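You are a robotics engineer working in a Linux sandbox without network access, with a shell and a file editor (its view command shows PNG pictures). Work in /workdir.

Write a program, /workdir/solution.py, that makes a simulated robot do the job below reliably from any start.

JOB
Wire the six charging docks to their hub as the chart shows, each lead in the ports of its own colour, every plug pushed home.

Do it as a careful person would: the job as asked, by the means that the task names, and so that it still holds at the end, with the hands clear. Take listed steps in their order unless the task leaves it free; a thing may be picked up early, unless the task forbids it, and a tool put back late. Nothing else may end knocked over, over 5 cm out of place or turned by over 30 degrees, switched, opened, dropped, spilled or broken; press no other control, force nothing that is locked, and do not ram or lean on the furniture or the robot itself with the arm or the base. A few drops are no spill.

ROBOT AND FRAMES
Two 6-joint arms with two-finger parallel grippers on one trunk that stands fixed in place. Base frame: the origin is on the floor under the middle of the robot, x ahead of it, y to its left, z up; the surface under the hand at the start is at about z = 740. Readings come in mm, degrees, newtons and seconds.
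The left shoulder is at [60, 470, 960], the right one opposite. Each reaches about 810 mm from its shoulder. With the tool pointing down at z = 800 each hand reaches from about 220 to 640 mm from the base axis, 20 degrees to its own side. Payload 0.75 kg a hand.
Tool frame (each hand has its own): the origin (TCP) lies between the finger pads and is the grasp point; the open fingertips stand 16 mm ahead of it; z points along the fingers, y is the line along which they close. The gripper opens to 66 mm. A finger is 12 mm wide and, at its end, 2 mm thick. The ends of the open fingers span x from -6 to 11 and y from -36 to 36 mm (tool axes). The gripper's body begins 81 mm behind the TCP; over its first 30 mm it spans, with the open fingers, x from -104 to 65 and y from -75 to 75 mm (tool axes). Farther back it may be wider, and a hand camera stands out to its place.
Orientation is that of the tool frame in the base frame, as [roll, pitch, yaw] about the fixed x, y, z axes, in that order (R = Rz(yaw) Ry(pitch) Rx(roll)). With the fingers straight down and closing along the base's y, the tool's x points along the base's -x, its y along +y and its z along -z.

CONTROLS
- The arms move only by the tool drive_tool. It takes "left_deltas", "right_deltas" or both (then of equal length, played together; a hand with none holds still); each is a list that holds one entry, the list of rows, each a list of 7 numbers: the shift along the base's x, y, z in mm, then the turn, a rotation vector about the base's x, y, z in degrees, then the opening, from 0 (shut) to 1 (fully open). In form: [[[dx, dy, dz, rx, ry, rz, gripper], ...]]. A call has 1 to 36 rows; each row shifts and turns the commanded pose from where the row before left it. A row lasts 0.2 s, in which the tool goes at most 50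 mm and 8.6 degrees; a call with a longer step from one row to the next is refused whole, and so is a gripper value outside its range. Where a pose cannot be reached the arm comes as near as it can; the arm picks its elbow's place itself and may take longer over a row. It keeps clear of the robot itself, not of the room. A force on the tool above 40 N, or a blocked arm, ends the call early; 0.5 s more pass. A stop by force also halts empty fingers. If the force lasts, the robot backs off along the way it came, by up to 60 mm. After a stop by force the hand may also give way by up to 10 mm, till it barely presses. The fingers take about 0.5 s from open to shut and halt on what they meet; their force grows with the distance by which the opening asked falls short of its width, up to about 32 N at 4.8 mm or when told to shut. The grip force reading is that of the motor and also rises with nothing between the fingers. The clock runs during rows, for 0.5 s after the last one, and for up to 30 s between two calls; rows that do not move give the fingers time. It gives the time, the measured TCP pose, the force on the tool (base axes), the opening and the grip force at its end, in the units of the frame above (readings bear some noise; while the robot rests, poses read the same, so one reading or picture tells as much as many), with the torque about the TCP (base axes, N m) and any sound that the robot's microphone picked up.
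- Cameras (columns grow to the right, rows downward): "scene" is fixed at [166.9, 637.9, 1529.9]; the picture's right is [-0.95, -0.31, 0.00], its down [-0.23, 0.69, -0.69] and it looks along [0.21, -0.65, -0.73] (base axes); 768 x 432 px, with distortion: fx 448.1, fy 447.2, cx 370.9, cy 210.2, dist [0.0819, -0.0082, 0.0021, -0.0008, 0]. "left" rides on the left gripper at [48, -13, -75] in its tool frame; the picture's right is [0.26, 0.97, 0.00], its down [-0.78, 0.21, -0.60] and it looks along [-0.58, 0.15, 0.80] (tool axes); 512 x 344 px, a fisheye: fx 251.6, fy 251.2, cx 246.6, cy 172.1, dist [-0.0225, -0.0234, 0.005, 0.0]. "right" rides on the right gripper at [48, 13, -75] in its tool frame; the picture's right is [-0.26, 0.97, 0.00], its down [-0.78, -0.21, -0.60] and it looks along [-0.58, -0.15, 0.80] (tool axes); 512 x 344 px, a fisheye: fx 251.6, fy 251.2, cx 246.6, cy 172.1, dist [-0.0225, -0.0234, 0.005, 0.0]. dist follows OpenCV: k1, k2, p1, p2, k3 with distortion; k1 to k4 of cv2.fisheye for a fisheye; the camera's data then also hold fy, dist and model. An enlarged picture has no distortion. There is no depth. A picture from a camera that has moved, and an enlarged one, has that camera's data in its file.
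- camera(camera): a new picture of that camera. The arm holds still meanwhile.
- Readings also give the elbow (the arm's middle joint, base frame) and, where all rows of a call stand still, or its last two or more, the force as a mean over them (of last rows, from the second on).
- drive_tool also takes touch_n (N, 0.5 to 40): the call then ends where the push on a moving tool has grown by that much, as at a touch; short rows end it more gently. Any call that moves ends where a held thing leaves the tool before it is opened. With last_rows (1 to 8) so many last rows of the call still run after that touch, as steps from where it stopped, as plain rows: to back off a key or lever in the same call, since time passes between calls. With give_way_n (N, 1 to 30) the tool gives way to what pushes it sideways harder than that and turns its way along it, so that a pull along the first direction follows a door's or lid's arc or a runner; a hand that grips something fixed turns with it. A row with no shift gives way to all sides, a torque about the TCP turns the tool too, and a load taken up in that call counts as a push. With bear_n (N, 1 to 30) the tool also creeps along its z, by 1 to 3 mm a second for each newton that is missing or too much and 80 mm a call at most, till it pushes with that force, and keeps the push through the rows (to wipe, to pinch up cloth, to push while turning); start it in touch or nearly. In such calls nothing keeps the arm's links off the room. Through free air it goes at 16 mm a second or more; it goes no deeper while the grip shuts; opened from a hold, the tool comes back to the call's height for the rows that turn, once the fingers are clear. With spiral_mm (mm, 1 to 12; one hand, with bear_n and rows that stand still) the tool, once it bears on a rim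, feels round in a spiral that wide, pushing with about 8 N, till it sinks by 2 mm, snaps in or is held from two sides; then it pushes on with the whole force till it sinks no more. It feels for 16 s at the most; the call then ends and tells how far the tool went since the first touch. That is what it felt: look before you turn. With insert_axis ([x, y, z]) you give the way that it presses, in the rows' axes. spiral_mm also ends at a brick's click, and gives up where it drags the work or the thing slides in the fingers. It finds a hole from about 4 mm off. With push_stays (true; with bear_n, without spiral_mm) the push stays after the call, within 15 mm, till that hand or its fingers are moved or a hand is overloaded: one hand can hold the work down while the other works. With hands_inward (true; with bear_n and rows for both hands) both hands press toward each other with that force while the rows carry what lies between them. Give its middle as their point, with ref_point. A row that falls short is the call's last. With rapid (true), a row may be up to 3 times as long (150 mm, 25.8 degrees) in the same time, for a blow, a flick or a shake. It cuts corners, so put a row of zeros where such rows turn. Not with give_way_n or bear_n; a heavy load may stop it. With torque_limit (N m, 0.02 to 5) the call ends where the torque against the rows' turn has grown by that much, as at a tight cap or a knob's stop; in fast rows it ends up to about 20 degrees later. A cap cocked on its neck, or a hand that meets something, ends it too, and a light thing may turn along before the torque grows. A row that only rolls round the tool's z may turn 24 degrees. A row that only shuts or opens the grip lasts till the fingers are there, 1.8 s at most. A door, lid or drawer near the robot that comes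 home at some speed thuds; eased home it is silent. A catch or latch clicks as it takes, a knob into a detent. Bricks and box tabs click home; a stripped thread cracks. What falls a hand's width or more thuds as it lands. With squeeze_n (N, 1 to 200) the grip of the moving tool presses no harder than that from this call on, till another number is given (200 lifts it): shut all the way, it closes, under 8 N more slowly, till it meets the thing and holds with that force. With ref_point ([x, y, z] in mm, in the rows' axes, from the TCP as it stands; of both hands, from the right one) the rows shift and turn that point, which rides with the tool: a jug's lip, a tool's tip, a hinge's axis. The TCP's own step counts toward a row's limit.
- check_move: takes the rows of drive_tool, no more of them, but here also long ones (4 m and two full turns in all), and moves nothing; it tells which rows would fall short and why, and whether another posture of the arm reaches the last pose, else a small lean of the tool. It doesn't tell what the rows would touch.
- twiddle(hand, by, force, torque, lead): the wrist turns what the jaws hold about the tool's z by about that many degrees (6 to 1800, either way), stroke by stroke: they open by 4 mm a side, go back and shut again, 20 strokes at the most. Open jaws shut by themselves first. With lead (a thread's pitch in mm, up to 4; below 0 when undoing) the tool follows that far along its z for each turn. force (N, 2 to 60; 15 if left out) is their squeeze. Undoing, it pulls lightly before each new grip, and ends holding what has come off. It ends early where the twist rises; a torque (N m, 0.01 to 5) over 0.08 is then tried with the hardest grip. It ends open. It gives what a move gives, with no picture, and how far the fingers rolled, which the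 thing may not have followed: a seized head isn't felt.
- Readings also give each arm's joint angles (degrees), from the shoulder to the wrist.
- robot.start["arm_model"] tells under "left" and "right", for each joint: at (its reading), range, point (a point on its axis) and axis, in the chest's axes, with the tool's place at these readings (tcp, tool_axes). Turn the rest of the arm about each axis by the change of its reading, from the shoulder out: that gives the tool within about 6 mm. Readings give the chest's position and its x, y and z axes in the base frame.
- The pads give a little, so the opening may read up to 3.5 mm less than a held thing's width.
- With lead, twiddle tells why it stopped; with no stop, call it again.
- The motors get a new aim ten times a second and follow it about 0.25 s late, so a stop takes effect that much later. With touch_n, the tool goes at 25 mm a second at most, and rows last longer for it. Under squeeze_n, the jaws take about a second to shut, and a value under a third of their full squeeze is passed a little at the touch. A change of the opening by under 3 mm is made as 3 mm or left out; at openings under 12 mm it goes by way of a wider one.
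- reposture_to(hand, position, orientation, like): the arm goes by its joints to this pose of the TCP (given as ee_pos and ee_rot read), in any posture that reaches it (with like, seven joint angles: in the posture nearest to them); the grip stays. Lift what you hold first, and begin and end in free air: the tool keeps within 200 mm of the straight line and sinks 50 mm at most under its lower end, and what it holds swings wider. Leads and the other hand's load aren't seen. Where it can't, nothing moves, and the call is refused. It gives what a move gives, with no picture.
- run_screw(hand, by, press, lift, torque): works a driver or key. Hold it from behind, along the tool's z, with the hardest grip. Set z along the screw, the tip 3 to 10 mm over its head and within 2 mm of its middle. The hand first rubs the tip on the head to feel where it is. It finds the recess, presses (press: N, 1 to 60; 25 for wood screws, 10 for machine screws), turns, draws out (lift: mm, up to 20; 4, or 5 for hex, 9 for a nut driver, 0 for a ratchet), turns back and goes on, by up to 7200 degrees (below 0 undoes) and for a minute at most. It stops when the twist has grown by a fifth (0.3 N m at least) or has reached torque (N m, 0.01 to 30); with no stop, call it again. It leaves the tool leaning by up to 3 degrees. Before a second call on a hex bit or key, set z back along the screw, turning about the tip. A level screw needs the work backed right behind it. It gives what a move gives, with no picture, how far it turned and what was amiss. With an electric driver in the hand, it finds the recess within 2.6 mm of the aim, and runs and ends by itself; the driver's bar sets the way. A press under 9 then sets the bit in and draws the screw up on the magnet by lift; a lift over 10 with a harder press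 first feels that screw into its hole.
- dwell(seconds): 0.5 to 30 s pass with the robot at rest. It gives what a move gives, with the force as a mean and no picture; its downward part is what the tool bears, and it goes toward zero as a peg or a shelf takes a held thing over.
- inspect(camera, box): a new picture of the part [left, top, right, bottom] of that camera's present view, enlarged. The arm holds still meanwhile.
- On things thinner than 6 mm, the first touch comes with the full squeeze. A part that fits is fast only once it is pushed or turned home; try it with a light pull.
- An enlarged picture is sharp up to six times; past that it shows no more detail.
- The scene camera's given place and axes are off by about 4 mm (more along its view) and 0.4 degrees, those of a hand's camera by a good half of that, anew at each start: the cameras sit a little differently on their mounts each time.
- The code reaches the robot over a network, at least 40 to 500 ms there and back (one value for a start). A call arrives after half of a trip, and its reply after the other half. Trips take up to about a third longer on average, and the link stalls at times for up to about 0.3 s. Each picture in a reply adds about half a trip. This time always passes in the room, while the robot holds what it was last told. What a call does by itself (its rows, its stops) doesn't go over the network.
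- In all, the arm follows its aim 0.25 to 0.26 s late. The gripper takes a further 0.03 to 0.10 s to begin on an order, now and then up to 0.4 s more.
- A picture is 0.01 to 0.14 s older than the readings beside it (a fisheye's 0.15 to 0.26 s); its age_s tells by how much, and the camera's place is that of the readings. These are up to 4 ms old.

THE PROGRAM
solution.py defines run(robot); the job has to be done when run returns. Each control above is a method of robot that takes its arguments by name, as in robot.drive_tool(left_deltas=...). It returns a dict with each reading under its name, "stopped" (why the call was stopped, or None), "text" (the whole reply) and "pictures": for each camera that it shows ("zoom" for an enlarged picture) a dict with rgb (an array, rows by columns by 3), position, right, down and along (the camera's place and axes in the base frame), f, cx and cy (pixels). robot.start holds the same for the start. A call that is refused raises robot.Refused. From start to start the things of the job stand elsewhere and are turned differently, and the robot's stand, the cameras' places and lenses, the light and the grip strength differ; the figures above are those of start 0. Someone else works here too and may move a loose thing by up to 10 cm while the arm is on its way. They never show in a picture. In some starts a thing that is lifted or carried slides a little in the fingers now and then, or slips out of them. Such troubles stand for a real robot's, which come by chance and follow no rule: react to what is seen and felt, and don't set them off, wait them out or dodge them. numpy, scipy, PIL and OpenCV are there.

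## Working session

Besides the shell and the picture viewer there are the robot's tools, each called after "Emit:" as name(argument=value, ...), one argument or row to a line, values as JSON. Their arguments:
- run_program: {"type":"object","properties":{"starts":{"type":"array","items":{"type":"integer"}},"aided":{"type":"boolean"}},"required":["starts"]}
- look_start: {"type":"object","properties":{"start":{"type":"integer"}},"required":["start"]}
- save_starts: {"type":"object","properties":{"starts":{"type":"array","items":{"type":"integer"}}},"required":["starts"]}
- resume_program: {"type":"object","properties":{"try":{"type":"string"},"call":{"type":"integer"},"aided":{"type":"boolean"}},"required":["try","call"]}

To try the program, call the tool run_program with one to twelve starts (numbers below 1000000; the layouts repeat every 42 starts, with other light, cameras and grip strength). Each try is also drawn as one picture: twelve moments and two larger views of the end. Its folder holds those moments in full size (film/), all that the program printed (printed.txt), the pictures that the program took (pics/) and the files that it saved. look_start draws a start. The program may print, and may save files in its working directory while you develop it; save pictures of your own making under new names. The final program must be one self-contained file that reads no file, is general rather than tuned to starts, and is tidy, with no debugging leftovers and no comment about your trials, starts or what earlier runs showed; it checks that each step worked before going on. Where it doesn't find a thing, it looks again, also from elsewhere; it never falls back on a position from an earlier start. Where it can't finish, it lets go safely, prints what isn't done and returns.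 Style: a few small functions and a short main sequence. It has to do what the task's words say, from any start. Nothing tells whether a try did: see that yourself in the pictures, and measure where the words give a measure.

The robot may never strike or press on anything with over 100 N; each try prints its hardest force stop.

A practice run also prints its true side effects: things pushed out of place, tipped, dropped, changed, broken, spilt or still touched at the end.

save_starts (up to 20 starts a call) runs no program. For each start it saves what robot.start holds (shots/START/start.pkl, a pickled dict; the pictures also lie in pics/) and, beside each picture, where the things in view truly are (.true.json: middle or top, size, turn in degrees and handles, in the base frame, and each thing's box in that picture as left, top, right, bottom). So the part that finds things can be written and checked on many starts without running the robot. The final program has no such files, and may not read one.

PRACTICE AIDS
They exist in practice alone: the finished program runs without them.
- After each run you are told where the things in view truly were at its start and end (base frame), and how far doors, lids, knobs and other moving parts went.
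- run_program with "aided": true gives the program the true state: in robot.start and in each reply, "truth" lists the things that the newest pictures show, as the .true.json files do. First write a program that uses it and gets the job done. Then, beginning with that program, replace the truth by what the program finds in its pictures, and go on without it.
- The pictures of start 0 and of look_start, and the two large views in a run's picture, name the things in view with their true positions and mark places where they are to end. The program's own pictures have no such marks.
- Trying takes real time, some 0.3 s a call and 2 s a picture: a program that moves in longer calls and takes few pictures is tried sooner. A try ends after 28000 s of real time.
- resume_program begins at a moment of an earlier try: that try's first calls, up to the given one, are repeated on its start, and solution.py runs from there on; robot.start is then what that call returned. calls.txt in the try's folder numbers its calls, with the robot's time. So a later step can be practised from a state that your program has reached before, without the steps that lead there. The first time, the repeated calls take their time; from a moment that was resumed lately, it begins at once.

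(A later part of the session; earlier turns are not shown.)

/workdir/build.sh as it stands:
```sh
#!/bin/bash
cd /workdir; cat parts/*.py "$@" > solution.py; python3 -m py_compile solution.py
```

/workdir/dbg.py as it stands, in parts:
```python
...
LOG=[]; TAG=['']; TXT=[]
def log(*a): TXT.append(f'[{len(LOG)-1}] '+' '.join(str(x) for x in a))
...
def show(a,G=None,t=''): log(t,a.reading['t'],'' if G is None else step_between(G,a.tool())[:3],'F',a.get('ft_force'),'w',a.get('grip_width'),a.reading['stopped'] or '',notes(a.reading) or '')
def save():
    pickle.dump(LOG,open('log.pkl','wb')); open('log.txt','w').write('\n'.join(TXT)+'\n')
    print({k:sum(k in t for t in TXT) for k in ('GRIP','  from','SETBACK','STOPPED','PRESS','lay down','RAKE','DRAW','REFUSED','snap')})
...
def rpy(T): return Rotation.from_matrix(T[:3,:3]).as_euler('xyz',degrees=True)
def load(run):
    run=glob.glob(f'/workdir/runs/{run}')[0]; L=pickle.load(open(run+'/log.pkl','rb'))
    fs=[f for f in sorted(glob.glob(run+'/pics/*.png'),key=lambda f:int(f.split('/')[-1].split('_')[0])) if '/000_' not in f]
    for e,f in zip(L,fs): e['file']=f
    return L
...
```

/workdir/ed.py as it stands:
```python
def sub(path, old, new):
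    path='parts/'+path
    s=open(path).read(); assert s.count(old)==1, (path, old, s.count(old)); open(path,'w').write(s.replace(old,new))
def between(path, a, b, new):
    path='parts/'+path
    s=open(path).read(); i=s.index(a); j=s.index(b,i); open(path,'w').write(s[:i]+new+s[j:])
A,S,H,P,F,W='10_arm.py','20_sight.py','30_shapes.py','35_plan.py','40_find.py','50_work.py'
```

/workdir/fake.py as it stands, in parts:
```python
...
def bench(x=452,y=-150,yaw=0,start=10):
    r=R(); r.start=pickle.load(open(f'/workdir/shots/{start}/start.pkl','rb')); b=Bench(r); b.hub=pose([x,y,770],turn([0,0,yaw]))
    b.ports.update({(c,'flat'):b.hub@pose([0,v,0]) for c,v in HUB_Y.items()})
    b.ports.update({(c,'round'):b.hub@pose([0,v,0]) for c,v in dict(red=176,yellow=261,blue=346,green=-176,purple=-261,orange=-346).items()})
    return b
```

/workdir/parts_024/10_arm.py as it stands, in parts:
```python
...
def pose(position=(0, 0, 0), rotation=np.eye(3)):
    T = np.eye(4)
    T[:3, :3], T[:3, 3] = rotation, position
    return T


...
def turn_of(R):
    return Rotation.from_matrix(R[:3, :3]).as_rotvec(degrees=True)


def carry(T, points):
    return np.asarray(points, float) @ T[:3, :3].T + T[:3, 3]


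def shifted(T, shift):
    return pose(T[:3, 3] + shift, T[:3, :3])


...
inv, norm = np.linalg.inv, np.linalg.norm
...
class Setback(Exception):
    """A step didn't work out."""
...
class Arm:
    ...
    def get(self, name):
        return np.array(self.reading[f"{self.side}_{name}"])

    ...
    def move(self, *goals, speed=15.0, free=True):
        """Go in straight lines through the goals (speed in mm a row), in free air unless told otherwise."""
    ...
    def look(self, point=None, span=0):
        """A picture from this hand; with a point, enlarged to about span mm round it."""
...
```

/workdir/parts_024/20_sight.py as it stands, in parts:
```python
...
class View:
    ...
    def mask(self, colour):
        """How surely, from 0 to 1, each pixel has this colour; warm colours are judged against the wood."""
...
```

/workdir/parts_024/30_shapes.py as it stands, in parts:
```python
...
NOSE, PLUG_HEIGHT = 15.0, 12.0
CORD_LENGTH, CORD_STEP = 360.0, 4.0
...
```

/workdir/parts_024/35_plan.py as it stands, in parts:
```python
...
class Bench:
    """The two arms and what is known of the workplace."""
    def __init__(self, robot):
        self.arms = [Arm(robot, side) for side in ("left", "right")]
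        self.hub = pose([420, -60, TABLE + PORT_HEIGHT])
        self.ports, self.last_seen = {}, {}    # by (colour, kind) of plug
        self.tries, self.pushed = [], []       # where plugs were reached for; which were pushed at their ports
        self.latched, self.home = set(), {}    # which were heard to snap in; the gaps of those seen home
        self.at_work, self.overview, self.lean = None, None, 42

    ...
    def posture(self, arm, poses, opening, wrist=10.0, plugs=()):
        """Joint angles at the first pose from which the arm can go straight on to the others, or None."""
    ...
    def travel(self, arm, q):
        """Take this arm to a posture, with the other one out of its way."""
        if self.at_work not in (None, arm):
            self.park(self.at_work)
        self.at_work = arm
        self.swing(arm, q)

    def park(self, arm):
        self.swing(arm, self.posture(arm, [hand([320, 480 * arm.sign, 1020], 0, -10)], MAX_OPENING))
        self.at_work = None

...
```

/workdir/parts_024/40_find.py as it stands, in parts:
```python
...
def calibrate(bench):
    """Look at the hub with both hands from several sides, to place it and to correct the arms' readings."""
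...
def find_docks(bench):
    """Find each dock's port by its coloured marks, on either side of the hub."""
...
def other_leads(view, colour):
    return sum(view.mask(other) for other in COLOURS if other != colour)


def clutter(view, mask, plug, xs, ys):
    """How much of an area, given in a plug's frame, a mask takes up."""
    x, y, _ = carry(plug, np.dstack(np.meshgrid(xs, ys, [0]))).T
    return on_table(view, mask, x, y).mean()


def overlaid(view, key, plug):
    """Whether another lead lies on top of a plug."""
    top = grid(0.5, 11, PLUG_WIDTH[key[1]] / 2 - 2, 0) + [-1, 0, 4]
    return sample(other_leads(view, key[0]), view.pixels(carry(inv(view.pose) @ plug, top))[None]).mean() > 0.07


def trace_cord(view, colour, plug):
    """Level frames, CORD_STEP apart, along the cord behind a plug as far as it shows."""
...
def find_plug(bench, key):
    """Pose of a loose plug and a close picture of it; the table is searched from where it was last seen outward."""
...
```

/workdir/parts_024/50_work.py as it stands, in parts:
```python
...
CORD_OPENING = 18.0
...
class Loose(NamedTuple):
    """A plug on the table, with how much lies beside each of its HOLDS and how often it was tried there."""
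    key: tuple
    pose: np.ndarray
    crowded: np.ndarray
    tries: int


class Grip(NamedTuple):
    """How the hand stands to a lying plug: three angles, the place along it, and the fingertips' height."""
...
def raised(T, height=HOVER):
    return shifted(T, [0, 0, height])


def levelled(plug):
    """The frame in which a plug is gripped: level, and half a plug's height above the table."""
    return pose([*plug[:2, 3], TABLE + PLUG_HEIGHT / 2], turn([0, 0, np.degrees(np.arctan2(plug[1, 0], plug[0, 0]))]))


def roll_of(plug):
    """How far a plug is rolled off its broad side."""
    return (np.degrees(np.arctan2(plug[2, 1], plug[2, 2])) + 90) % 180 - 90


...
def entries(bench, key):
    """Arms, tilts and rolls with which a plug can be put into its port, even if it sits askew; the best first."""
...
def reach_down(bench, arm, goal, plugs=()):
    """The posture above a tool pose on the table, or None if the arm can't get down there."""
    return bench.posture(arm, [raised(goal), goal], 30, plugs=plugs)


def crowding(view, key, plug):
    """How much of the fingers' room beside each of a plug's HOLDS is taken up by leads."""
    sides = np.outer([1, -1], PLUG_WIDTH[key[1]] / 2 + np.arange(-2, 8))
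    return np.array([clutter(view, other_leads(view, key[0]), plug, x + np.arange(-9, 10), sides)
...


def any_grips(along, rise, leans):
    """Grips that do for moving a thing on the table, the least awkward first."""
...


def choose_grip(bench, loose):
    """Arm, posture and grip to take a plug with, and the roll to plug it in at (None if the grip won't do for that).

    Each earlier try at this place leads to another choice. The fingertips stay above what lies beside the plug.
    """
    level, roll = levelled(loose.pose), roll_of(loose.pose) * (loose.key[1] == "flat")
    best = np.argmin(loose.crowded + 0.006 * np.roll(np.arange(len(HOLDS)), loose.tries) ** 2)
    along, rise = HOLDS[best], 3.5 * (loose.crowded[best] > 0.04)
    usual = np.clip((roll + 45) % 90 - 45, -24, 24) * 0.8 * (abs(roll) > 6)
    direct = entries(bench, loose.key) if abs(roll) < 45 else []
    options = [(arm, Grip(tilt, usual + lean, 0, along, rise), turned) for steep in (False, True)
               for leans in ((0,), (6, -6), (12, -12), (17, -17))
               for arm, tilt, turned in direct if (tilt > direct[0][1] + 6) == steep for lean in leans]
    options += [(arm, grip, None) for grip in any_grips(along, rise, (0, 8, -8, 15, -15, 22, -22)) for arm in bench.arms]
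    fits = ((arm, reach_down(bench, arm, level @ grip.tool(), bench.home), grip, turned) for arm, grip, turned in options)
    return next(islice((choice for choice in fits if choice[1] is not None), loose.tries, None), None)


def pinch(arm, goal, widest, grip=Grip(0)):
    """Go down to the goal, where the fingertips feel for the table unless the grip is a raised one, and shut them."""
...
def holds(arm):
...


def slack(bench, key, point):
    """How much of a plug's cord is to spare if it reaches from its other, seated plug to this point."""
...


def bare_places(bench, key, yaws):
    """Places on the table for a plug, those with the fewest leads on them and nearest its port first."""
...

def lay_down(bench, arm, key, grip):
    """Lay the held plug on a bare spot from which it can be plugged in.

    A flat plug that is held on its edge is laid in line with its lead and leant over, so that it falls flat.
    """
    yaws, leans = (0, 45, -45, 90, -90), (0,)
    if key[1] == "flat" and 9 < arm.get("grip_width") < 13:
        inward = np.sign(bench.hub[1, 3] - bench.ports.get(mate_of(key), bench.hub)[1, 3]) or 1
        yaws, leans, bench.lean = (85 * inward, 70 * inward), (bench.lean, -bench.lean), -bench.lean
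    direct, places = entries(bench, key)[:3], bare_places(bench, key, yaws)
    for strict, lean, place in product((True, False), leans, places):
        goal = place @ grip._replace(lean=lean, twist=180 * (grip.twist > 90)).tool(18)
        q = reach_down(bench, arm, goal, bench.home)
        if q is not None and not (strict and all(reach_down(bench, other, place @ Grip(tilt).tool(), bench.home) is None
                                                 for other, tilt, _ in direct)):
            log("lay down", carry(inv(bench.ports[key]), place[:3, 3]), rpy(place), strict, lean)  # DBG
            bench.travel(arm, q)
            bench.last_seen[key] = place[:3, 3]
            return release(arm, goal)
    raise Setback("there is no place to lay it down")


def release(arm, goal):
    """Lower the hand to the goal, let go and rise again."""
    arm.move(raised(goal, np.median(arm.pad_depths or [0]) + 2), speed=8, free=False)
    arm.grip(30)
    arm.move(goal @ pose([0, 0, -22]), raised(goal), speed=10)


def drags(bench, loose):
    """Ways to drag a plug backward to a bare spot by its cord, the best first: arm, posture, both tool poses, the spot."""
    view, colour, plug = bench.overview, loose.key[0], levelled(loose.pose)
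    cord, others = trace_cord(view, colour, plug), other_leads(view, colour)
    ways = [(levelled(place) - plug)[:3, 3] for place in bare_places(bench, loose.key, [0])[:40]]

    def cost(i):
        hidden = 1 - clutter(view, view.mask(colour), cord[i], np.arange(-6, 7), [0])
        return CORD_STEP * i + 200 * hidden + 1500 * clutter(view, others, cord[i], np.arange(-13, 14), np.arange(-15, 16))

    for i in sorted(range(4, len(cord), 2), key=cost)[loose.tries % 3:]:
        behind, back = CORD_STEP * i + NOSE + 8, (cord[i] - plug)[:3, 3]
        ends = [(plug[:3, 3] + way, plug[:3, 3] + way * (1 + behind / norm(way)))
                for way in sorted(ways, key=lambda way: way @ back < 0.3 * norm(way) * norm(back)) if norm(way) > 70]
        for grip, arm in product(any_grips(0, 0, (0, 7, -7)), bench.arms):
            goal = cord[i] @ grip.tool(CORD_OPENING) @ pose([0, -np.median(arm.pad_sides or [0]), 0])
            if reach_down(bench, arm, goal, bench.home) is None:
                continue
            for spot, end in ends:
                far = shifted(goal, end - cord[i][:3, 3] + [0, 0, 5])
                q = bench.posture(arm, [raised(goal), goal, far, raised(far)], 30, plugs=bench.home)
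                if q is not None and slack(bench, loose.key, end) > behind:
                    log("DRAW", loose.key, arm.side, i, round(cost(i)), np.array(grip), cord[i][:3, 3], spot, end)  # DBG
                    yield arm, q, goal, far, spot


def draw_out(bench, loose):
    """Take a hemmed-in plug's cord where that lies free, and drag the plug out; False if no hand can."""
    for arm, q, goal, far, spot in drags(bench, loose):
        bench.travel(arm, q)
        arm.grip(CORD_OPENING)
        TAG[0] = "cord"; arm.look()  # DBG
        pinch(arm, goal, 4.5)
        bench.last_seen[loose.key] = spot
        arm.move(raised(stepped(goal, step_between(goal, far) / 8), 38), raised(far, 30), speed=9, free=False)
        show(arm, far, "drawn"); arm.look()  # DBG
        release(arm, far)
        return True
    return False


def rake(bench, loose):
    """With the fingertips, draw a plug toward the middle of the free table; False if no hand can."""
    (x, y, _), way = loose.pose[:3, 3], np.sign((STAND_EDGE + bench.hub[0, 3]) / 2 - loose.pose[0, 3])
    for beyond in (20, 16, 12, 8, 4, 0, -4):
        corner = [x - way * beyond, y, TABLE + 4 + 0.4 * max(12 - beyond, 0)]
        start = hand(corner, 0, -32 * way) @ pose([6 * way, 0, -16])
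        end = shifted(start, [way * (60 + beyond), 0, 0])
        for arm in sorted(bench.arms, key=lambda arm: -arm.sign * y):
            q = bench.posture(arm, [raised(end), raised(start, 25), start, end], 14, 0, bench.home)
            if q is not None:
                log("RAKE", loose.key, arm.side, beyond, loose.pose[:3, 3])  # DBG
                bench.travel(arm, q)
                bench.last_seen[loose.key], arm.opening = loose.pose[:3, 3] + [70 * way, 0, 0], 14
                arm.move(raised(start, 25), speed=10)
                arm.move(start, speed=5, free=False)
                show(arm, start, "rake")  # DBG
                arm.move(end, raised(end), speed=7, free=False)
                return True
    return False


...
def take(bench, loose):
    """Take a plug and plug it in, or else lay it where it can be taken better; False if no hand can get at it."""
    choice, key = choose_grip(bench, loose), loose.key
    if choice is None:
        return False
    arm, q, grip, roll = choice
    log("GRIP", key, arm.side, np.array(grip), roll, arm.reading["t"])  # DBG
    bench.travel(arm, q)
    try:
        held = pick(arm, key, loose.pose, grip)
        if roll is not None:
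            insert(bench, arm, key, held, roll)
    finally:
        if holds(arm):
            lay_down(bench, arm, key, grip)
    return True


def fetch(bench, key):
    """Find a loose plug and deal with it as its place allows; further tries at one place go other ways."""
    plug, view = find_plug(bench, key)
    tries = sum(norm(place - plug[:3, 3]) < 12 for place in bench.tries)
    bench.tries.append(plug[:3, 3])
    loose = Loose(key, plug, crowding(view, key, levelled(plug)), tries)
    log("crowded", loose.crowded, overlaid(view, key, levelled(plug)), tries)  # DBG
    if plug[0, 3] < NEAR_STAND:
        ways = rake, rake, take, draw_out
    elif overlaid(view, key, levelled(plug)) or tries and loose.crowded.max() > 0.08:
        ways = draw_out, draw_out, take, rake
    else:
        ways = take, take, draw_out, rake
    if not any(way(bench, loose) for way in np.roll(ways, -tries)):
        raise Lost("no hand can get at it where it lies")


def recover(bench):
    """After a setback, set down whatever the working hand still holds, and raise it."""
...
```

View /workdir/v/a.png

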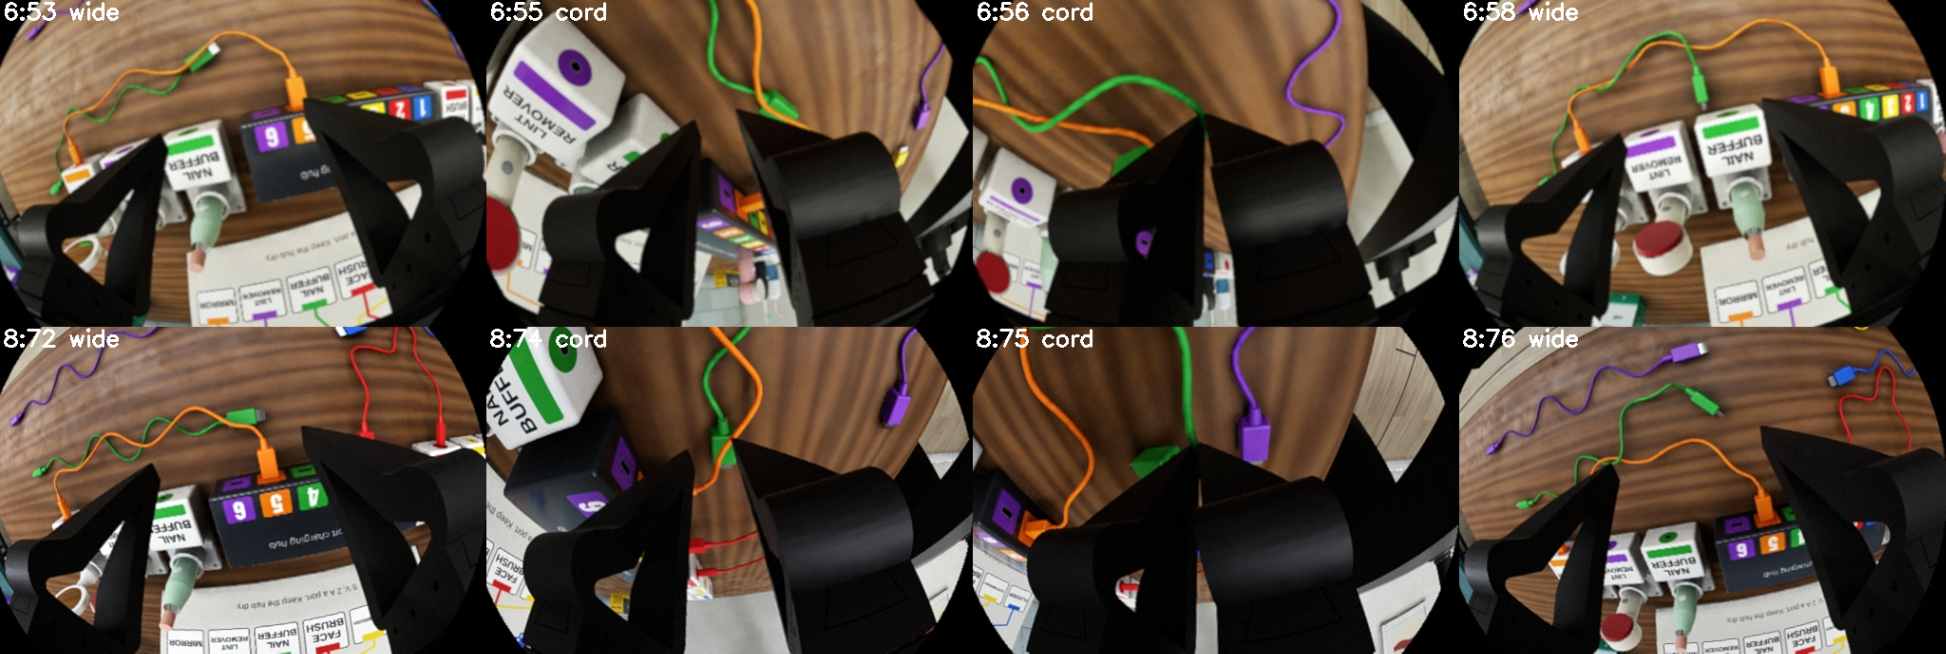

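```bash
cd /workdir && cat > p1.py <<'E'
from ed import *
between(W,'def lay_down(','def release(','''def lay_down(bench, arm, key, grip):
    """Lay the held plug on a bare spot, if possible one from which it can be plugged in."""
    direct, places = entries(bench, key)[:3], bare_places(bench, key, (0, 45, -45, 90, -90))
    tool = grip._replace(lean=0, twist=180 * (grip.twist > 90)).tool(18)
    for strict, place in product((True, False), places):
        q = reach_down(bench, arm, place @ tool, bench.home)
        if q is not None and not (strict and all(reach_down(bench, other, place @ Grip(tilt).tool(), bench.home) is None
                                                 for other, tilt, _ in direct)):
            log("lay down", carry(inv(bench.ports[key]), place[:3, 3]), rpy(place), strict)  # DBG
            bench.travel(arm, q)
            bench.last_seen[key] = place[:3, 3]
            return release(arm, place @ tool)
    raise Setback("there is no place to lay it down")


''')
between(W,'def drags(','def rake(','''def drags(bench, loose):
    """Ways to carry a plug by its cord to a bare spot, the best first: arm, posture, the tool's path and the spot.

    The dangling plug is trailed onto the table: in line it lands as it lay, crosswise on its next side.
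    """
    view, colour, plug = bench.overview, loose.key[0], levelled(loose.pose)
    cord, others = trace_cord(view, colour, plug), other_leads(view, colour)

    def cost(i):
        hidden = 1 - clutter(view, view.mask(colour), cord[i], np.arange(-6, 7), [0])
        crowded = clutter(view, others, cord[i], np.arange(-13, 14), np.arange(-15, 16))
        return CORD_STEP * abs(i - 8) + 200 * hidden + 1500 * crowded

    for i in sorted(range(4, len(cord), 2), key=cost)[loose.tries % 3:]:
        behind, yaw = CORD_STEP * i + NOSE + 8, turn_of(inv(bench.hub) @ cord[i])[2]
        places, lift = bare_places(bench, loose.key, yaw + np.array([90, -90] if loose.on_edge else [0])), min(behind + 30, 100)
        for grip, arm in product(any_grips(0, 0, (0, 7, -7)), bench.arms):
            goal = cord[i] @ grip.tool(CORD_OPENING) @ pose([0, -np.median(arm.pad_sides or [0]), 0])
            if reach_down(bench, arm, goal, bench.home) is None:
                continue
            for place in places[:40]:
                trail = carry(place, [[75 - behind, 0, lift], [45 - behind, 0, 40], [-behind, 0, 25], [-behind, 0, 5]])
                path = [goal, raised(goal, lift), *[shifted(goal, point - cord[i][:3, 3]) for point in trail]]
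                q = bench.posture(arm, [raised(goal), *path], 30, plugs=bench.home)
                if q is not None and min(slack(bench, loose.key, point) for point in trail) > behind:
                    log("DRAW", loose.key, arm.side, i, round(cost(i)), np.array(grip), cord[i][:3, 3], round(yaw), place[:3, 3], rpy(place)[2])  # DBG
                    yield arm, q, path, place


def draw_out(bench, loose):
    """Take a plug's cord where that lies free, and move the plug by it; False if no hand can."""
    for arm, q, path, place in drags(bench, loose):
        bench.travel(arm, q)
        arm.grip(CORD_OPENING)
        TAG[0] = "cord"; arm.look()  # DBG
        pinch(arm, path[0], 4.5)
        bench.last_seen[loose.key] = place[:3, 3]
        bench.on_edge.discard(loose.key)
        arm.move(*path[1:3], speed=9, free=False)
        show(arm, path[2], "drawn"); arm.look()  # DBG
        arm.move(*path[3:5], speed=7, free=False)
        arm.look()  # DBG
        release(arm, path[-1])
        return True
    return False


''')
sub(P,'self.at_work, self.overview, self.lean = None, None, 42','''self.on_edge = set()                   # flat plugs that the fingers found standing on an edge
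        self.at_work, self.overview = None, None''')
sub(W,'''    crowded: np.ndarray
    tries: int
''','''    crowded: np.ndarray
    tries: int
    on_edge: bool
''')
sub(W,'direct = entries(bench, loose.key) if abs(roll) < 45 else []','direct = [] if loose.on_edge else entries(bench, loose.key)')
sub(W,'''        if holds(arm):
            lay_down(bench, arm, key, grip)''','''        if holds(arm):
            if key[1] == "flat" and 9 < arm.get("grip_width") < 13:
                bench.on_edge.add(key)
            lay_down(bench, arm, key, grip)''')
sub(W,'''    loose = Loose(key, plug, crowding(view, key, levelled(plug)), tries)
''','''    on_edge = key[1] == "flat" and (abs(roll_of(plug)) > 45 or key in bench.on_edge)
    loose = Loose(key, plug, crowding(view, key, levelled(plug)), tries, on_edge)
''')
sub(W,'''    elif overlaid(view, key, levelled(plug)) or tries''','''    elif on_edge or overlaid(view, key, levelled(plug)) or tries''')
E
python3 p1.py && ./build.sh dbg.py && grep -n "" runs/024_start6/calls.txt | sed -n '135,175p' | cut -c1-110; cat runs/024_start6/log.txt | sed -n 98,120p | cut -c1-150
```

```text
135:135 145.9 s inspect
136:136 148.0 s reposture_to
137:137 149.2 s dwell
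138:138 149.2 s camera
139:139 150.9 s reposture_to
140:140 152.1 s dwell
141:141 152.1 s camera
142:142 152.3 s inspect
143:143 154.0 s reposture_to
144:144 155.1 s dwell
145:145 156.6 s reposture_to
146:146 157.7 s dwell
147:147 159.5 s drive_tool
148:148 159.5 s inspect
149:149 162.0 s drive_tool
150:150 164.0 s drive_tool
151:151 165.5 s drive_tool
152:152 168.3 s drive_tool
153:153 168.3 s inspect
154:154 169.8 s reposture_to
155:155 170.9 s dwell
156:156 171.0 s inspect
157:157 173.7 s drive_tool
158:158 173.8 s inspect
159:159 176.0 s drive_tool
160:160 178.4 s drive_tool
161:161 179.9 s drive_tool
162:162 181.5 s drive_tool
163:163 183.1 s drive_tool
164:164 184.6 s drive_tool
165:165 186.2 s drive_tool
166:166 187.7 s drive_tool
167:167 189.3 s drive_tool
168:168 190.8 s drive_tool
169:169 193.9 s drive_tool
170:170 194.8 s reposture_to
171:171 195.9 s dwell
172:172 198.1 s drive_tool
173:173 198.2 s inspect
174:174 200.2 s reposture_to
175:175 201.3 s dwell
[51] port [-0.41 -0.85 -0.66] [0.77 1.   0.  ]
[51] home? 0.61 [ 0.23 -0.08  0.04  0.15 -0.02  0.42] [0.63 0.95]
[51] RESULT ('orange', 'round') True
[51] swing right 0 [33.39 33.46 67.63  7.57 90.49 32.65]
[52] swing right 0 [ 33.61  46.99  43.28   7.76 101.19  34.31]
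[54] lying green flat [0.68 0.35 0.96 0.45 0.71 0.36] [ 427.44 -197.67  742.47] [ -1.75   2.91 112.47]
[54] crowded [0.01 0.   0.   0.02] True 0
[54] DRAW ('green', 'flat') right 10 116 [20  0  0  0  0] [ 450.06 -254.02  746.  ] [ 372.63 -249.63  746.  ] [ 326.91 -292.98  746.  ]
[54] swing right 40 [ 21.33  25.31 108.03  27.11  38.1  -75.39]
[55] down 216.6 [ 0.37 -1.29  2.81] F [-6.5 -4.6 11.3] w 17.6  
[55] shut 218.2 [1.65 0.92 3.39] F [-0.9 -0.8  1.2] w 2.0  
[55] drawn 223.1 [ 3.46  0.   32.62] F [ 3.7  0.6 -1.8] w 2.0  
[56] swing right 0 [30.84 18.04 92.86  7.14 81.07 28.96]
[57] swing right 0 [25.5  35.06 64.84  5.93 92.57 25.08]
[59] lying green round [0.94 0.51 0.64 0.31 0.92 0.63] [ 470.11 -247.96  746.25] [-6.85 -0.27 -3.02]
[59] swing right 130 [-4.64 38.67 58.47 -1.06 96.6  -4.68]
[61] lying green round [0.97 0.39 0.57 0.26 0.83 0.39] [ 532.42 -513.42  743.16] [  2.45  -1.74 -75.68]
[61] swing right 80 [17.83 29.32 74.7   4.22 89.14 17.24]
[63] lying green flat [0.88 0.5  0.54 0.3  0.96 0.59] [ 468.67 -247.7   746.48] [91.19 -0.19 -2.7 ]
[63] crowded [0.01 0.02 0.02 0.  ] False 0
[63] GRIP ('green', 'flat') right [20.  0.  0. -1.  0.] None 247.0
[63] swing right 40 [ 33.95  25.86 107.02 -22.09  32.83  53.79]
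[64] hover 0.96 [ 2.45 -0.27  1.71 -0.98  0.12 -0.17]
```

```bash
cd /workdir && python3 - <<'E'
import json,glob
f=glob.glob('shots/6/pics/*.true.json')[0]; d=json.load(open(f)); print(str(d)[:900])
E
cat > e3.py <<'E'

def truth_of(arm,name):
    r=arm.robot.camera(camera=arm.side); t=r.get('truth'); 
    LOG.append(dict(tag='truth'))
    items=[]
    def walk(x):
        if isinstance(x,dict):
            if name in str(x.get('name','')): items.append(x)
            for k,v in x.items():
                if k==name: items.append(v)
                else: walk(v)
        elif isinstance(x,list): [walk(v) for v in x]
    walk(t); return items[0] if items else None
def run(robot):
    bench=Bench(robot)
    try:
        for arm in bench.arms: bench.park(arm)
        calibrate(bench); find_docks(bench)
        for colour in ('green','red','purple'):
            key=(colour,'flat'); out=[]
            for want in (0,1,0,1,1,1,None):
                try:
                    plug,view=find_plug(bench,key)
                    t=truth_of(bench.at_work,f'flat {colour} plug')
                    z=t and (t.get('middle') or t.get('middle_mm'))[2]
                    log('STATE',t)
                    out.append(f'z{z} r{roll_of(plug):.0f} d{norm(plug[:2,3]-spot[:2]) if out else 0:.0f}')
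                    if want is None: break
                    loose=Loose(key,plug,crowding(view,key,levelled(plug)),0,bool(want))
                    ok=draw_out(bench,loose); spot=bench.last_seen[key]; out.append(('cross' if want else 'line')+('' if ok else '-none'))
                except Setback as s:
                    out.append(str(s)[:18]); recover(bench); spot=bench.last_seen.get(key,np.zeros(3))
            print(colour,' | '.join(out))
    finally: save()
E
./build.sh dbg.py e3.py
```

```text
{'time_s': 0.0, 'things': [{'name': 'blue lead', 'centre': [420.0, 246.0, 743.0], 'corners': [[367.0, 104.0, 746.0], [367.0, 104.0, 746.0], [391.0, 397.0, 746.0], [391.0, 397.0, 746.0]], 'top_z': 746.0, 'box': [335, 142, 370, 187]}, {'name': 'flat blue plug', 'centre': [365.0, 82.0, 746.0], 'size': [17.0, 12.0, 49.0], 'yaw': 175.0, 'tilt': 90, 'foot_top_z': [740.0, 752.0], 'box': [349, 187, 355, 196]}, {'name': 'round blue plug', 'centre': [393.0, 420.0, 746.0], 'size': [13.0, 12.0, 50.0], 'yaw': -5.0, 'tilt': 90, 'foot_top_z': [740.0, 752.0]}, {'name': 'yellow lead', 'centre': [309.0, 137.0, 742.0], 'corners': [[297.0, -10.0, 746.0], [297.0, -10.0, 746.0], [320.0, 283.0, 746.0], [320.0, 283.0, 746.0]], 'top_z': 746.0, 'box': [323, 162, 341, 211]}, {'name': 'flat yellow plug', 'centre': [295.0, -32.0, 746.0], 'size': [17.0, 12.0, 49.0], 'yaw': 175.0, 'tilt': 90, 'foot_top_z': [740.0, 752
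```

```bash
cd /workdir && sed -i "s/z=t and (t.get('middle') or t.get('middle_mm'))\[2\]/z=t and t.get('foot_top_z')/" e3.py && sed -i "s/out.append(f'z{z} r/out.append(f'z{z and [int(a-740) for a in z]} r/" e3.py && sed -i "s/path=None//" e3.py && python3 - <<'E'
s=open('/workdir/e3.py').read()
s=s.replace("    LOG.append(dict(tag='truth'))\n","    LOG.append(dict(tag='truth'))\n").replace("out=[]\n","out=[]; spot=np.zeros(3)\n")
open('/workdir/e3.py','w').write(s)
E
./build.sh dbg.py e3.py
```

```text
(no output)
```

Emit:
run_program(
  starts=[6,8,28,31,32,36],
  aided=true,
)

```text
start 6: the program ran to its end; ended at 661 s after 443 calls; force stops 0; side effects: none; picture: runs/025_start6/film.png
truly, at the start (base frame, mm): blue lead middle [420.0, 246.0, 743.0]; flat blue plug middle [365.0, 82.0, 746.0], turned 175.0 degrees; round blue plug middle [393.0, 420.0, 746.0], turned -5.0 degrees; yellow lead middle [309.0, 137.0, 742.0]; flat yellow plug middle [295.0, -32.0, 746.0], turned 175.0 degrees; round yellow plug middle [322.0, 306.0, 746.0], turned -5.0 degrees; red lead middle [364.0, 148.0, 742.0]; flat red plug middle [345.0, -21.0, 746.0], turned 174.0 degrees; round red plug middle [383.0, 316.0, 746.0], turned -6.0 degrees; green lead middle [457.0, -365.0, 742.0]; flat green plug middle [431.0, -189.0, 746.0], turned 18.0 degrees; round green plug middle [535.0, -512.0, 746.0], turned -162.0 degrees; purple lead middle [270.0, -280.0, 742.0]; flat purple plug middle [276.0, -111.0, 746.0], turned -2.0 degrees; round purple plug middle [263.0, -450.0, 746.0], turned 178.0 degrees; orange lead middle [443.0, -278.0, 746.0]
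truly, at the end (base frame, mm): blue lead middle [422.0, 246.0, 743.0]; flat blue plug middle [366.0, 81.0, 746.0], turned 171.0 degrees; round blue plug middle [393.0, 420.0, 746.0], turned -5.0 degrees; yellow lead middle [309.0, 137.0, 742.0]; flat yellow plug middle [295.0, -32.0, 746.0], turned 175.0 degrees; round yellow plug middle [322.0, 306.0, 746.0], turned -5.0 degrees; red lead middle [380.0, 124.0, 749.0]; flat red plug middle [308.0, -26.0, 759.0], turned 145.0 degrees; round red plug middle [379.0, 289.0, 746.0], turned 11.0 degrees; green lead middle [402.0, -170.0, 746.0]; flat green plug middle [354.0, -15.0, 749.0], turned 3.0 degrees; round green plug middle [433.0, -331.0, 746.0], turned 172.0 degrees; purple lead middle [412.0, -168.0, 749.0]; flat purple plug middle [449.0, -13.0, 751.0], turned 3.0 degrees; round purple plug middle [327.0, -313.0, 746.0], turned 155.0 degrees; orange lead middle [415.0, -240.0, 744.0]
green z[0, 12] r-2 d0 | line | z[0, 13] r-5 d16 | cross | z[0, 12] r-1 d56 | line | z[0, 13] r-4 d24 | cross | z[-1, 15] r-3 d49 | cross | z[-2, 28] r-2 d64 | the fingers missed | z[-2, 28] r21 d2
red z[0, 12] r-0 d0 | line | z[-1, 17] r1 d7 | cross | z[10, 31] r6 d51 | the fingers missed | z[11, 29] r-7 d2 | the fingers missed | z[11, 29] r-7 d2 | the fingers missed | z[12, 26] r-5 d2 | the fingers missed | z[12, 26] r-4 d1
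purple z[0, 12] r-8 d0 | line | z[-2, 19] r-2 d14 | cross | z[-3, 24] r-1 d35 | line | z[-3, 25] r-5 d27 | the fingers missed | z[-2, 22] r-4 d10 | cross | z[-2, 23] r-1 d65 | cross | z[-3, 24] r-1 d65
{'GRIP': 0, '  from': 0, 'SETBACK': 0, 'STOPPED': 0, 'PRESS': 0, 'lay down': 0, 'RAKE': 0, 'DRAW': 18, 'REFUSED': 0, 'snap': 0}

start 8: the program ran to its end; ended at 738 s after 438 calls; force stops 0; side effects: none; picture: runs/025_start8/film.png
truly, at the start (base frame, mm): blue lead middle [354.0, 54.0, 742.0]; flat blue plug middle [359.0, -116.0, 746.0], turned -178.0 degrees; round blue plug middle [349.0, 223.0, 746.0], turned 2.0 degrees; yellow lead middle [280.0, 51.0, 742.0]; flat yellow plug middle [277.0, -119.0, 746.0], turned 179.0 degrees; round yellow plug middle [283.0, 220.0, 746.0], turned -1.0 degrees; red lead middle [467.0, -26.0, 742.0]; flat red plug middle [457.0, -196.0, 746.0], turned 177.0 degrees; round red plug middle [477.0, 143.0, 746.0], turned -3.0 degrees; green lead middle [431.0, -440.0, 742.0]; flat green plug middle [440.0, -271.0, 746.0], turned -3.0 degrees; round green plug middle [422.0, -610.0, 746.0], turned 177.0 degrees; purple lead middle [307.0, -472.0, 742.0]; flat purple plug middle [301.0, -303.0, 746.0], turned 2.0 degrees; round purple plug middle [313.0, -642.0, 746.0], turned -178.0 degrees; orange lead middle [472.0, -527.0, 742.0]
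truly, at the end (base frame, mm): blue lead middle [354.0, 57.0, 742.0]; flat blue plug middle [357.0, -111.0, 746.0], turned 180.0 degrees; round blue plug middle [349.0, 223.0, 746.0], turned 2.0 degrees; yellow lead middle [280.0, 51.0, 742.0]; flat yellow plug middle [277.0, -119.0, 746.0], turned 179.0 degrees; round yellow plug middle [283.0, 220.0, 746.0], turned -1.0 degrees; red lead middle [389.0, -31.0, 746.0]; flat red plug middle [349.0, -187.0, 749.0], turned 161.0 degrees; round red plug middle [466.0, 110.0, 746.0], turned -38.0 degrees; green lead middle [450.0, -338.0, 747.0]; flat green plug middle [445.0, -176.0, 753.0], turned 12.0 degrees; round green plug middle [400.0, -500.0, 746.0], turned 152.0 degrees; purple lead middle [431.0, -335.0, 748.0]; flat purple plug middle [384.0, -211.0, 752.0], turned 65.0 degrees; round purple plug middle [368.0, -483.0, 746.0], turned 150.0 degrees; orange lead middle [472.0, -527.0, 742.0]
green z[0, 12] r-4 d0 | line | z[-1, 18] r1 d26 | cross | z[-3, 25] r2 d53 | the fingers missed | z[-3, 24] r-2 d2 | cross | z[-4, 29] r-3 d71 | cross | z[0, 17] r-88 d60 | cross | z[-4, 33] r2 d49
red z[0, 12] r4 d0 | line | z[0, 12] r3 d10 | cross | z[0, 12] r4 d61 | line | z[-2, 19] r0 d42 | cross | z[0, 14] r2 d53 | cross | z[-1, 18] r3 d121 | cross | z[-2, 20] r-3 d51
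purple z[0, 12] r1 d0 | line | z[-1, 18] r-1 d16 | cross | z[-2, 21] r-2 d69 | line | z[-3, 23] r1 d69 | cross | z[-4, 28] r-2 d86 | the fingers missed | z[-3, 26] r1 d1 | cross | z[-4, 29] r-3 d51
{'GRIP': 0, '  from': 0, 'SETBACK': 0, 'STOPPED': 0, 'PRESS': 0, 'lay down': 0, 'RAKE': 0, 'DRAW': 18, 'REFUSED': 0, 'snap': 0}

start 28: the program ran to its end; ended at 768 s after 464 calls; force stops 0; side effects: none; picture: runs/025_start28/film.png
truly, at the start (base frame, mm): blue lead middle [377.0, 147.0, 742.0]; flat blue plug middle [380.0, -23.0, 746.0], turned -179.0 degrees; round blue plug middle [374.0, 316.0, 746.0], turned 1.0 degrees; yellow lead middle [328.0, 264.0, 742.0]; flat yellow plug middle [289.0, 99.0, 746.0], turned 165.0 degrees; round yellow plug middle [374.0, 427.0, 746.0], turned -15.0 degrees; red lead middle [436.0, 179.0, 742.0]; flat red plug middle [429.0, 10.0, 746.0], turned 178.0 degrees; round red plug middle [444.0, 348.0, 746.0], turned -3.0 degrees; green lead middle [463.0, -264.0, 742.0]; flat green plug middle [443.0, -96.0, 746.0], turned 7.0 degrees; round green plug middle [484.0, -433.0, 746.0], turned -173.0 degrees; purple lead middle [262.0, -289.0, 742.0]; flat purple plug middle [257.0, -120.0, 746.0], turned 2.0 degrees; round purple plug middle [266.0, -459.0, 746.0], turned -178.0 degrees; orange lead middle [352.0, -195.0, 742.0]
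truly, at the end (base frame, mm): blue lead middle [374.0, 145.0, 742.0]; flat blue plug middle [379.0, -26.0, 746.0], turned -175.0 degrees; round blue plug middle [374.0, 316.0, 746.0], turned 1.0 degrees; yellow lead middle [327.0, 265.0, 742.0]; flat yellow plug middle [289.0, 99.0, 746.0], turned 166.0 degrees; round yellow plug middle [374.0, 427.0, 746.0], turned -15.0 degrees; red lead middle [369.0, 145.0, 754.0]; flat red plug middle [447.0, 83.0, 750.0], turned 6.0 degrees; round red plug middle [399.0, 248.0, 746.0], turned -35.0 degrees; green lead middle [439.0, -199.0, 754.0]; flat green plug middle [423.0, -63.0, 750.0], turned -97.0 degrees; round green plug middle [454.0, -361.0, 746.0], turned -158.0 degrees; purple lead middle [332.0, -189.0, 754.0]; flat purple plug middle [359.0, -72.0, 749.0], turned 81.0 degrees; round purple plug middle [307.0, -351.0, 746.0], turned 155.0 degrees; orange lead middle [351.0, -195.0, 742.0]
green z[0, 12] r-6 d0 | the fingers missed | z[0, 12] r-3 d2 | the fingers missed | z[0, 12] r-3 d3 | line | z[0, 12] r-6 d8 | cross | z[0, 12] r-2 d46 | cross | z[0, 22] r11 d16 | cross | z[-3, 26] r0 d76
red z[0, 12] r4 d0 | line | z[0, 12] r1 d16 | cross | z[0, 12] r0 d78 | line | z[-2, 20] r1 d19 | cross | z[-3, 26] r-2 d46 | the fingers missed | z[-3, 25] r-1 d1 | cross | z[0, 21] r-12 d52
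purple z[0, 12] r2 d0 | line | z[0, 12] r-5 d11 | cross | z[0, 12] r-1 d50 | line | z[-1, 15] r-5 d13 | cross | z[0, 12] r-5 d34 | cross | z[0, 12] r-4 d62 | cross | z[0, 17] r-8 d41
{'GRIP': 0, '  from': 0, 'SETBACK': 0, 'STOPPED': 0, 'PRESS': 0, 'lay down': 0, 'RAKE': 0, 'DRAW': 18, 'REFUSED': 0, 'snap': 0}

start 31: the program ran to its end; ended at 720 s after 422 calls; force stops 0; side effects: none; picture: runs/025_start31/film.png
truly, at the start (base frame, mm): blue lead middle [384.0, 30.0, 742.0]; flat blue plug middle [385.0, -140.0, 746.0], turned -180.0 degrees; round blue plug middle [383.0, 199.0, 746.0], turned 0.0 degrees; yellow lead middle [321.0, 11.0, 742.0]; flat yellow plug middle [335.0, -158.0, 746.0], turned -175.0 degrees; round yellow plug middle [306.0, 180.0, 746.0], turned 5.0 degrees; red lead middle [464.0, -15.0, 742.0]; flat red plug middle [442.0, -184.0, 746.0], turned 172.0 degrees; round red plug middle [487.0, 153.0, 746.0], turned -8.0 degrees; green lead middle [502.0, -366.0, 742.0]; flat green plug middle [495.0, -198.0, 746.0], turned 2.0 degrees; round green plug middle [509.0, -537.0, 746.0], turned -178.0 degrees; purple lead middle [344.0, -484.0, 743.0]; flat purple plug middle [323.0, -313.0, 746.0], turned 6.0 degrees; round purple plug middle [364.0, -655.0, 746.0], turned -174.0 degrees; orange lead middle [348.0, -379.0, 743.0]
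truly, at the end (base frame, mm): blue lead middle [383.0, 32.0, 742.0]; flat blue plug middle [382.0, -136.0, 746.0], turned -179.0 degrees; round blue plug middle [383.0, 199.0, 746.0], turned 0.0 degrees; yellow lead middle [321.0, 11.0, 742.0]; flat yellow plug middle [335.0, -158.0, 746.0], turned -175.0 degrees; round yellow plug middle [306.0, 180.0, 746.0], turned 5.0 degrees; red lead middle [487.0, -36.0, 744.0]; flat red plug middle [411.0, -175.0, 748.0], turned 130.0 degrees; round red plug middle [474.0, 126.0, 746.0], turned 14.0 degrees; green lead middle [449.0, -327.0, 751.0]; flat green plug middle [382.0, -219.0, 748.0], turned 119.0 degrees; round green plug middle [513.0, -463.0, 746.0], turned -179.0 degrees; purple lead middle [435.0, -363.0, 749.0]; flat purple plug middle [481.0, -210.0, 753.0], turned -21.0 degrees; round purple plug middle [368.0, -512.0, 746.0], turned 168.0 degrees; orange lead middle [372.0, -377.0, 744.0]
green z[0, 12] r-7 d0 | line | z[-1, 16] r-1 d17 | cross | z[0, 17] r89 d36 | line | z[-1, 16] r-1 d32 | cross | z[-1, 25] r68 d67 | cross | z[-1, 24] r-81 d72 | cross | z[-3, 31] r89 d42
red z[0, 12] r2 d0 | line | z[0, 12] r-1 d26 | cross | z[0, 12] r-0 d125 | line | z[-1, 16] r3 d11 | cross | z[-1, 15] r2 d66 | cross | z[-2, 19] r0 d61 | cross | z[-1, 18] r1 d59
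purple z[0, 13] r-4 d0 | line | z[-1, 16] r-5 d12 | cross | z[-4, 29] r-0 d66 | the fingers missed | z[-3, 24] r-1 d10 | cross | z[-4, 29] r1 d58 | the fingers missed | z[-4, 29] r-4 d1 | the fingers missed | z[-4, 29] r-2 d2
{'GRIP': 0, '  from': 0, 'SETBACK': 0, 'STOPPED': 0, 'PRESS': 0, 'lay down': 0, 'RAKE': 0, 'DRAW': 18, 'REFUSED': 0, 'snap': 0}

start 32: the program ran to its end; ended at 843 s after 464 calls; force stops 0; side effects: none; picture: runs/025_start32/film.png
truly, at the start (base frame, mm): blue lead middle [443.0, 225.0, 743.0]; flat blue plug middle [471.0, 62.0, 746.0], turned -166.0 degrees; round blue plug middle [390.0, 391.0, 746.0], turned 14.0 degrees; yellow lead middle [374.0, 109.0, 742.0]; flat yellow plug middle [366.0, -61.0, 746.0], turned 178.0 degrees; round yellow plug middle [381.0, 278.0, 746.0], turned -3.0 degrees; red lead middle [415.0, 130.0, 742.0]; flat red plug middle [407.0, -40.0, 746.0], turned 178.0 degrees; round red plug middle [421.0, 299.0, 746.0], turned -2.0 degrees; green lead middle [432.0, -324.0, 742.0]; flat green plug middle [457.0, -157.0, 746.0], turned -8.0 degrees; round green plug middle [408.0, -493.0, 746.0], turned 172.0 degrees; purple lead middle [276.0, -358.0, 742.0]; flat purple plug middle [289.0, -190.0, 746.0], turned -4.0 degrees; round purple plug middle [264.0, -528.0, 746.0], turned 176.0 degrees; orange lead middle [336.0, -199.0, 742.0]
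truly, at the end (base frame, mm): blue lead middle [438.0, 160.0, 744.0]; flat blue plug middle [475.0, 12.0, 746.0], turned -165.0 degrees; round blue plug middle [390.0, 309.0, 746.0], turned 7.0 degrees; yellow lead middle [373.0, 109.0, 742.0]; flat yellow plug middle [365.0, -61.0, 746.0], turned 179.0 degrees; round yellow plug middle [381.0, 278.0, 746.0], turned -3.0 degrees; red lead middle [423.0, 88.0, 783.0]; flat red plug middle [333.0, 30.0, 746.0], turned -9.0 degrees; round red plug middle [423.0, 137.0, 746.0], turned 66.0 degrees; green lead middle [434.0, -227.0, 747.0]; flat green plug middle [450.0, -68.0, 752.0], turned -19.0 degrees; round green plug middle [401.0, -392.0, 746.0], turned 169.0 degrees; purple lead middle [313.0, -325.0, 748.0]; flat purple plug middle [341.0, -171.0, 753.0], turned -11.0 degrees; round purple plug middle [313.0, -490.0, 746.0], turned -173.0 degrees; orange lead middle [316.0, -317.0, 742.0]
green z[0, 12] r-1 d0 | line | z[0, 12] r-3 d12 | cross | z[-1, 18] r-0 d64 | line | z[-3, 24] r0 d5 | cross | z[-4, 29] r1 d55 | cross | z[-4, 29] r1 d48 | the fingers missed | z[-4, 29] r1 d4
red z[0, 12] r3 d0 | line | z[0, 12] r2 d19 | cross | z[0, 13] r2 d53 | line | z[0, 12] r2 d13 | cross | z[-1, 15] r2 d49 | cross | z[-1, 23] r84 d62 | cross | z[0, 12] r1 d150
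purple z[0, 12] r3 d0 | line | z[-1, 14] r-0 d11 | cross | z[-1, 17] r-5 d117 | line | z[-1, 18] r-5 d84 | cross | z[-1, 17] r-2 d20 | cross | z[-4, 27] r-10 d68 | cross | z[-4, 29] r81 d60
{'GRIP': 0, '  from': 0, 'SETBACK': 0, 'STOPPED': 0, 'PRESS': 0, 'lay down': 0, 'RAKE': 0, 'DRAW': 18, 'REFUSED': 0, 'snap': 0}

start 36: the program ran to its end; ended at 853 s after 466 calls; force stops 0; side effects: none; picture: runs/025_start36/film.png
truly, at the start (base frame, mm): blue lead middle [340.0, 97.0, 742.0]; flat blue plug middle [338.0, -73.0, 746.0], turned 179.0 degrees; round blue plug middle [343.0, 266.0, 746.0], turned -1.0 degrees; yellow lead middle [279.0, 113.0, 742.0]; flat yellow plug middle [286.0, -57.0, 746.0], turned -178.0 degrees; round yellow plug middle [273.0, 282.0, 746.0], turned 2.0 degrees; red lead middle [462.0, 166.0, 742.0]; flat red plug middle [417.0, 2.0, 746.0], turned 162.0 degrees; round red plug middle [523.0, 325.0, 746.0], turned -18.0 degrees; green lead middle [413.0, -311.0, 742.0]; flat green plug middle [415.0, -142.0, 746.0], turned -1.0 degrees; round green plug middle [411.0, -481.0, 746.0], turned 179.0 degrees; purple lead middle [334.0, -401.0, 742.0]; flat purple plug middle [314.0, -233.0, 746.0], turned 7.0 degrees; round purple plug middle [353.0, -570.0, 746.0], turned -173.0 degrees; orange lead middle [306.0, -310.0, 742.0]
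truly, at the end (base frame, mm): blue lead middle [305.0, 25.0, 757.0]; flat blue plug middle [393.0, -66.0, 751.0], turned 112.0 degrees; yellow lead middle [279.0, 113.0, 742.0]; flat yellow plug middle [283.0, -58.0, 746.0], turned -177.0 degrees; round yellow plug middle [273.0, 282.0, 746.0], turned 2.0 degrees; red lead middle [352.0, 33.0, 747.0]; flat red plug middle [370.0, -111.0, 752.0], turned -130.0 degrees; round red plug middle [419.0, 184.0, 746.0], turned -24.0 degrees; green lead middle [382.0, -203.0, 745.0]; flat green plug middle [364.0, -46.0, 750.0], turned -36.0 degrees; round green plug middle [404.0, -370.0, 746.0], turned 179.0 degrees; purple lead middle [449.0, -275.0, 754.0]; flat purple plug middle [383.0, -320.0, 746.0], turned 16.0 degrees; round purple plug middle [452.0, -381.0, 748.0], turned -57.0 degrees; orange lead middle [303.0, -310.0, 742.0]; flat orange plug middle [286.0, -143.0, 746.0], turned 6.0 degrees
green z[0, 12] r-4 d0 | line | z[0, 12] r-4 d13 | cross | z[0, 12] r-4 d62 | line | z[-1, 17] r-4 d17 | cross | z[-2, 21] r-2 d68 | cross | z[-2, 22] r-1 d51 | cross | z[-3, 23] r-2 d62
red z[0, 12] r3 d0 | line-none | z[0, 12] r3 d0 | cross | z[-2, 21] r-1 d64 | line | z[-2, 19] r3 d26 | cross | z[0, 22] r73 d72 | cross | z[-1, 25] r-10 d86 | cross | z[-3, 26] r14 d95
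purple z[0, 12] r7 d0 | line | z[-2, 19] r-5 d15 | cross | z[0, 18] r-15 d37 | line | z[-1, 15] r8 d92 | cross | z[-1, 17] r4 d60 | cross | z[0, 12] r3 d62 | cross | z[0, 12] r4 d78
{'GRIP': 0, '  from': 0, 'SETBACK': 0, 'STOPPED': 0, 'PRESS': 0, 'lay down': 0, 'RAKE': 0, 'DRAW': 17, 'REFUSED': 0, 'snap': 0}
```

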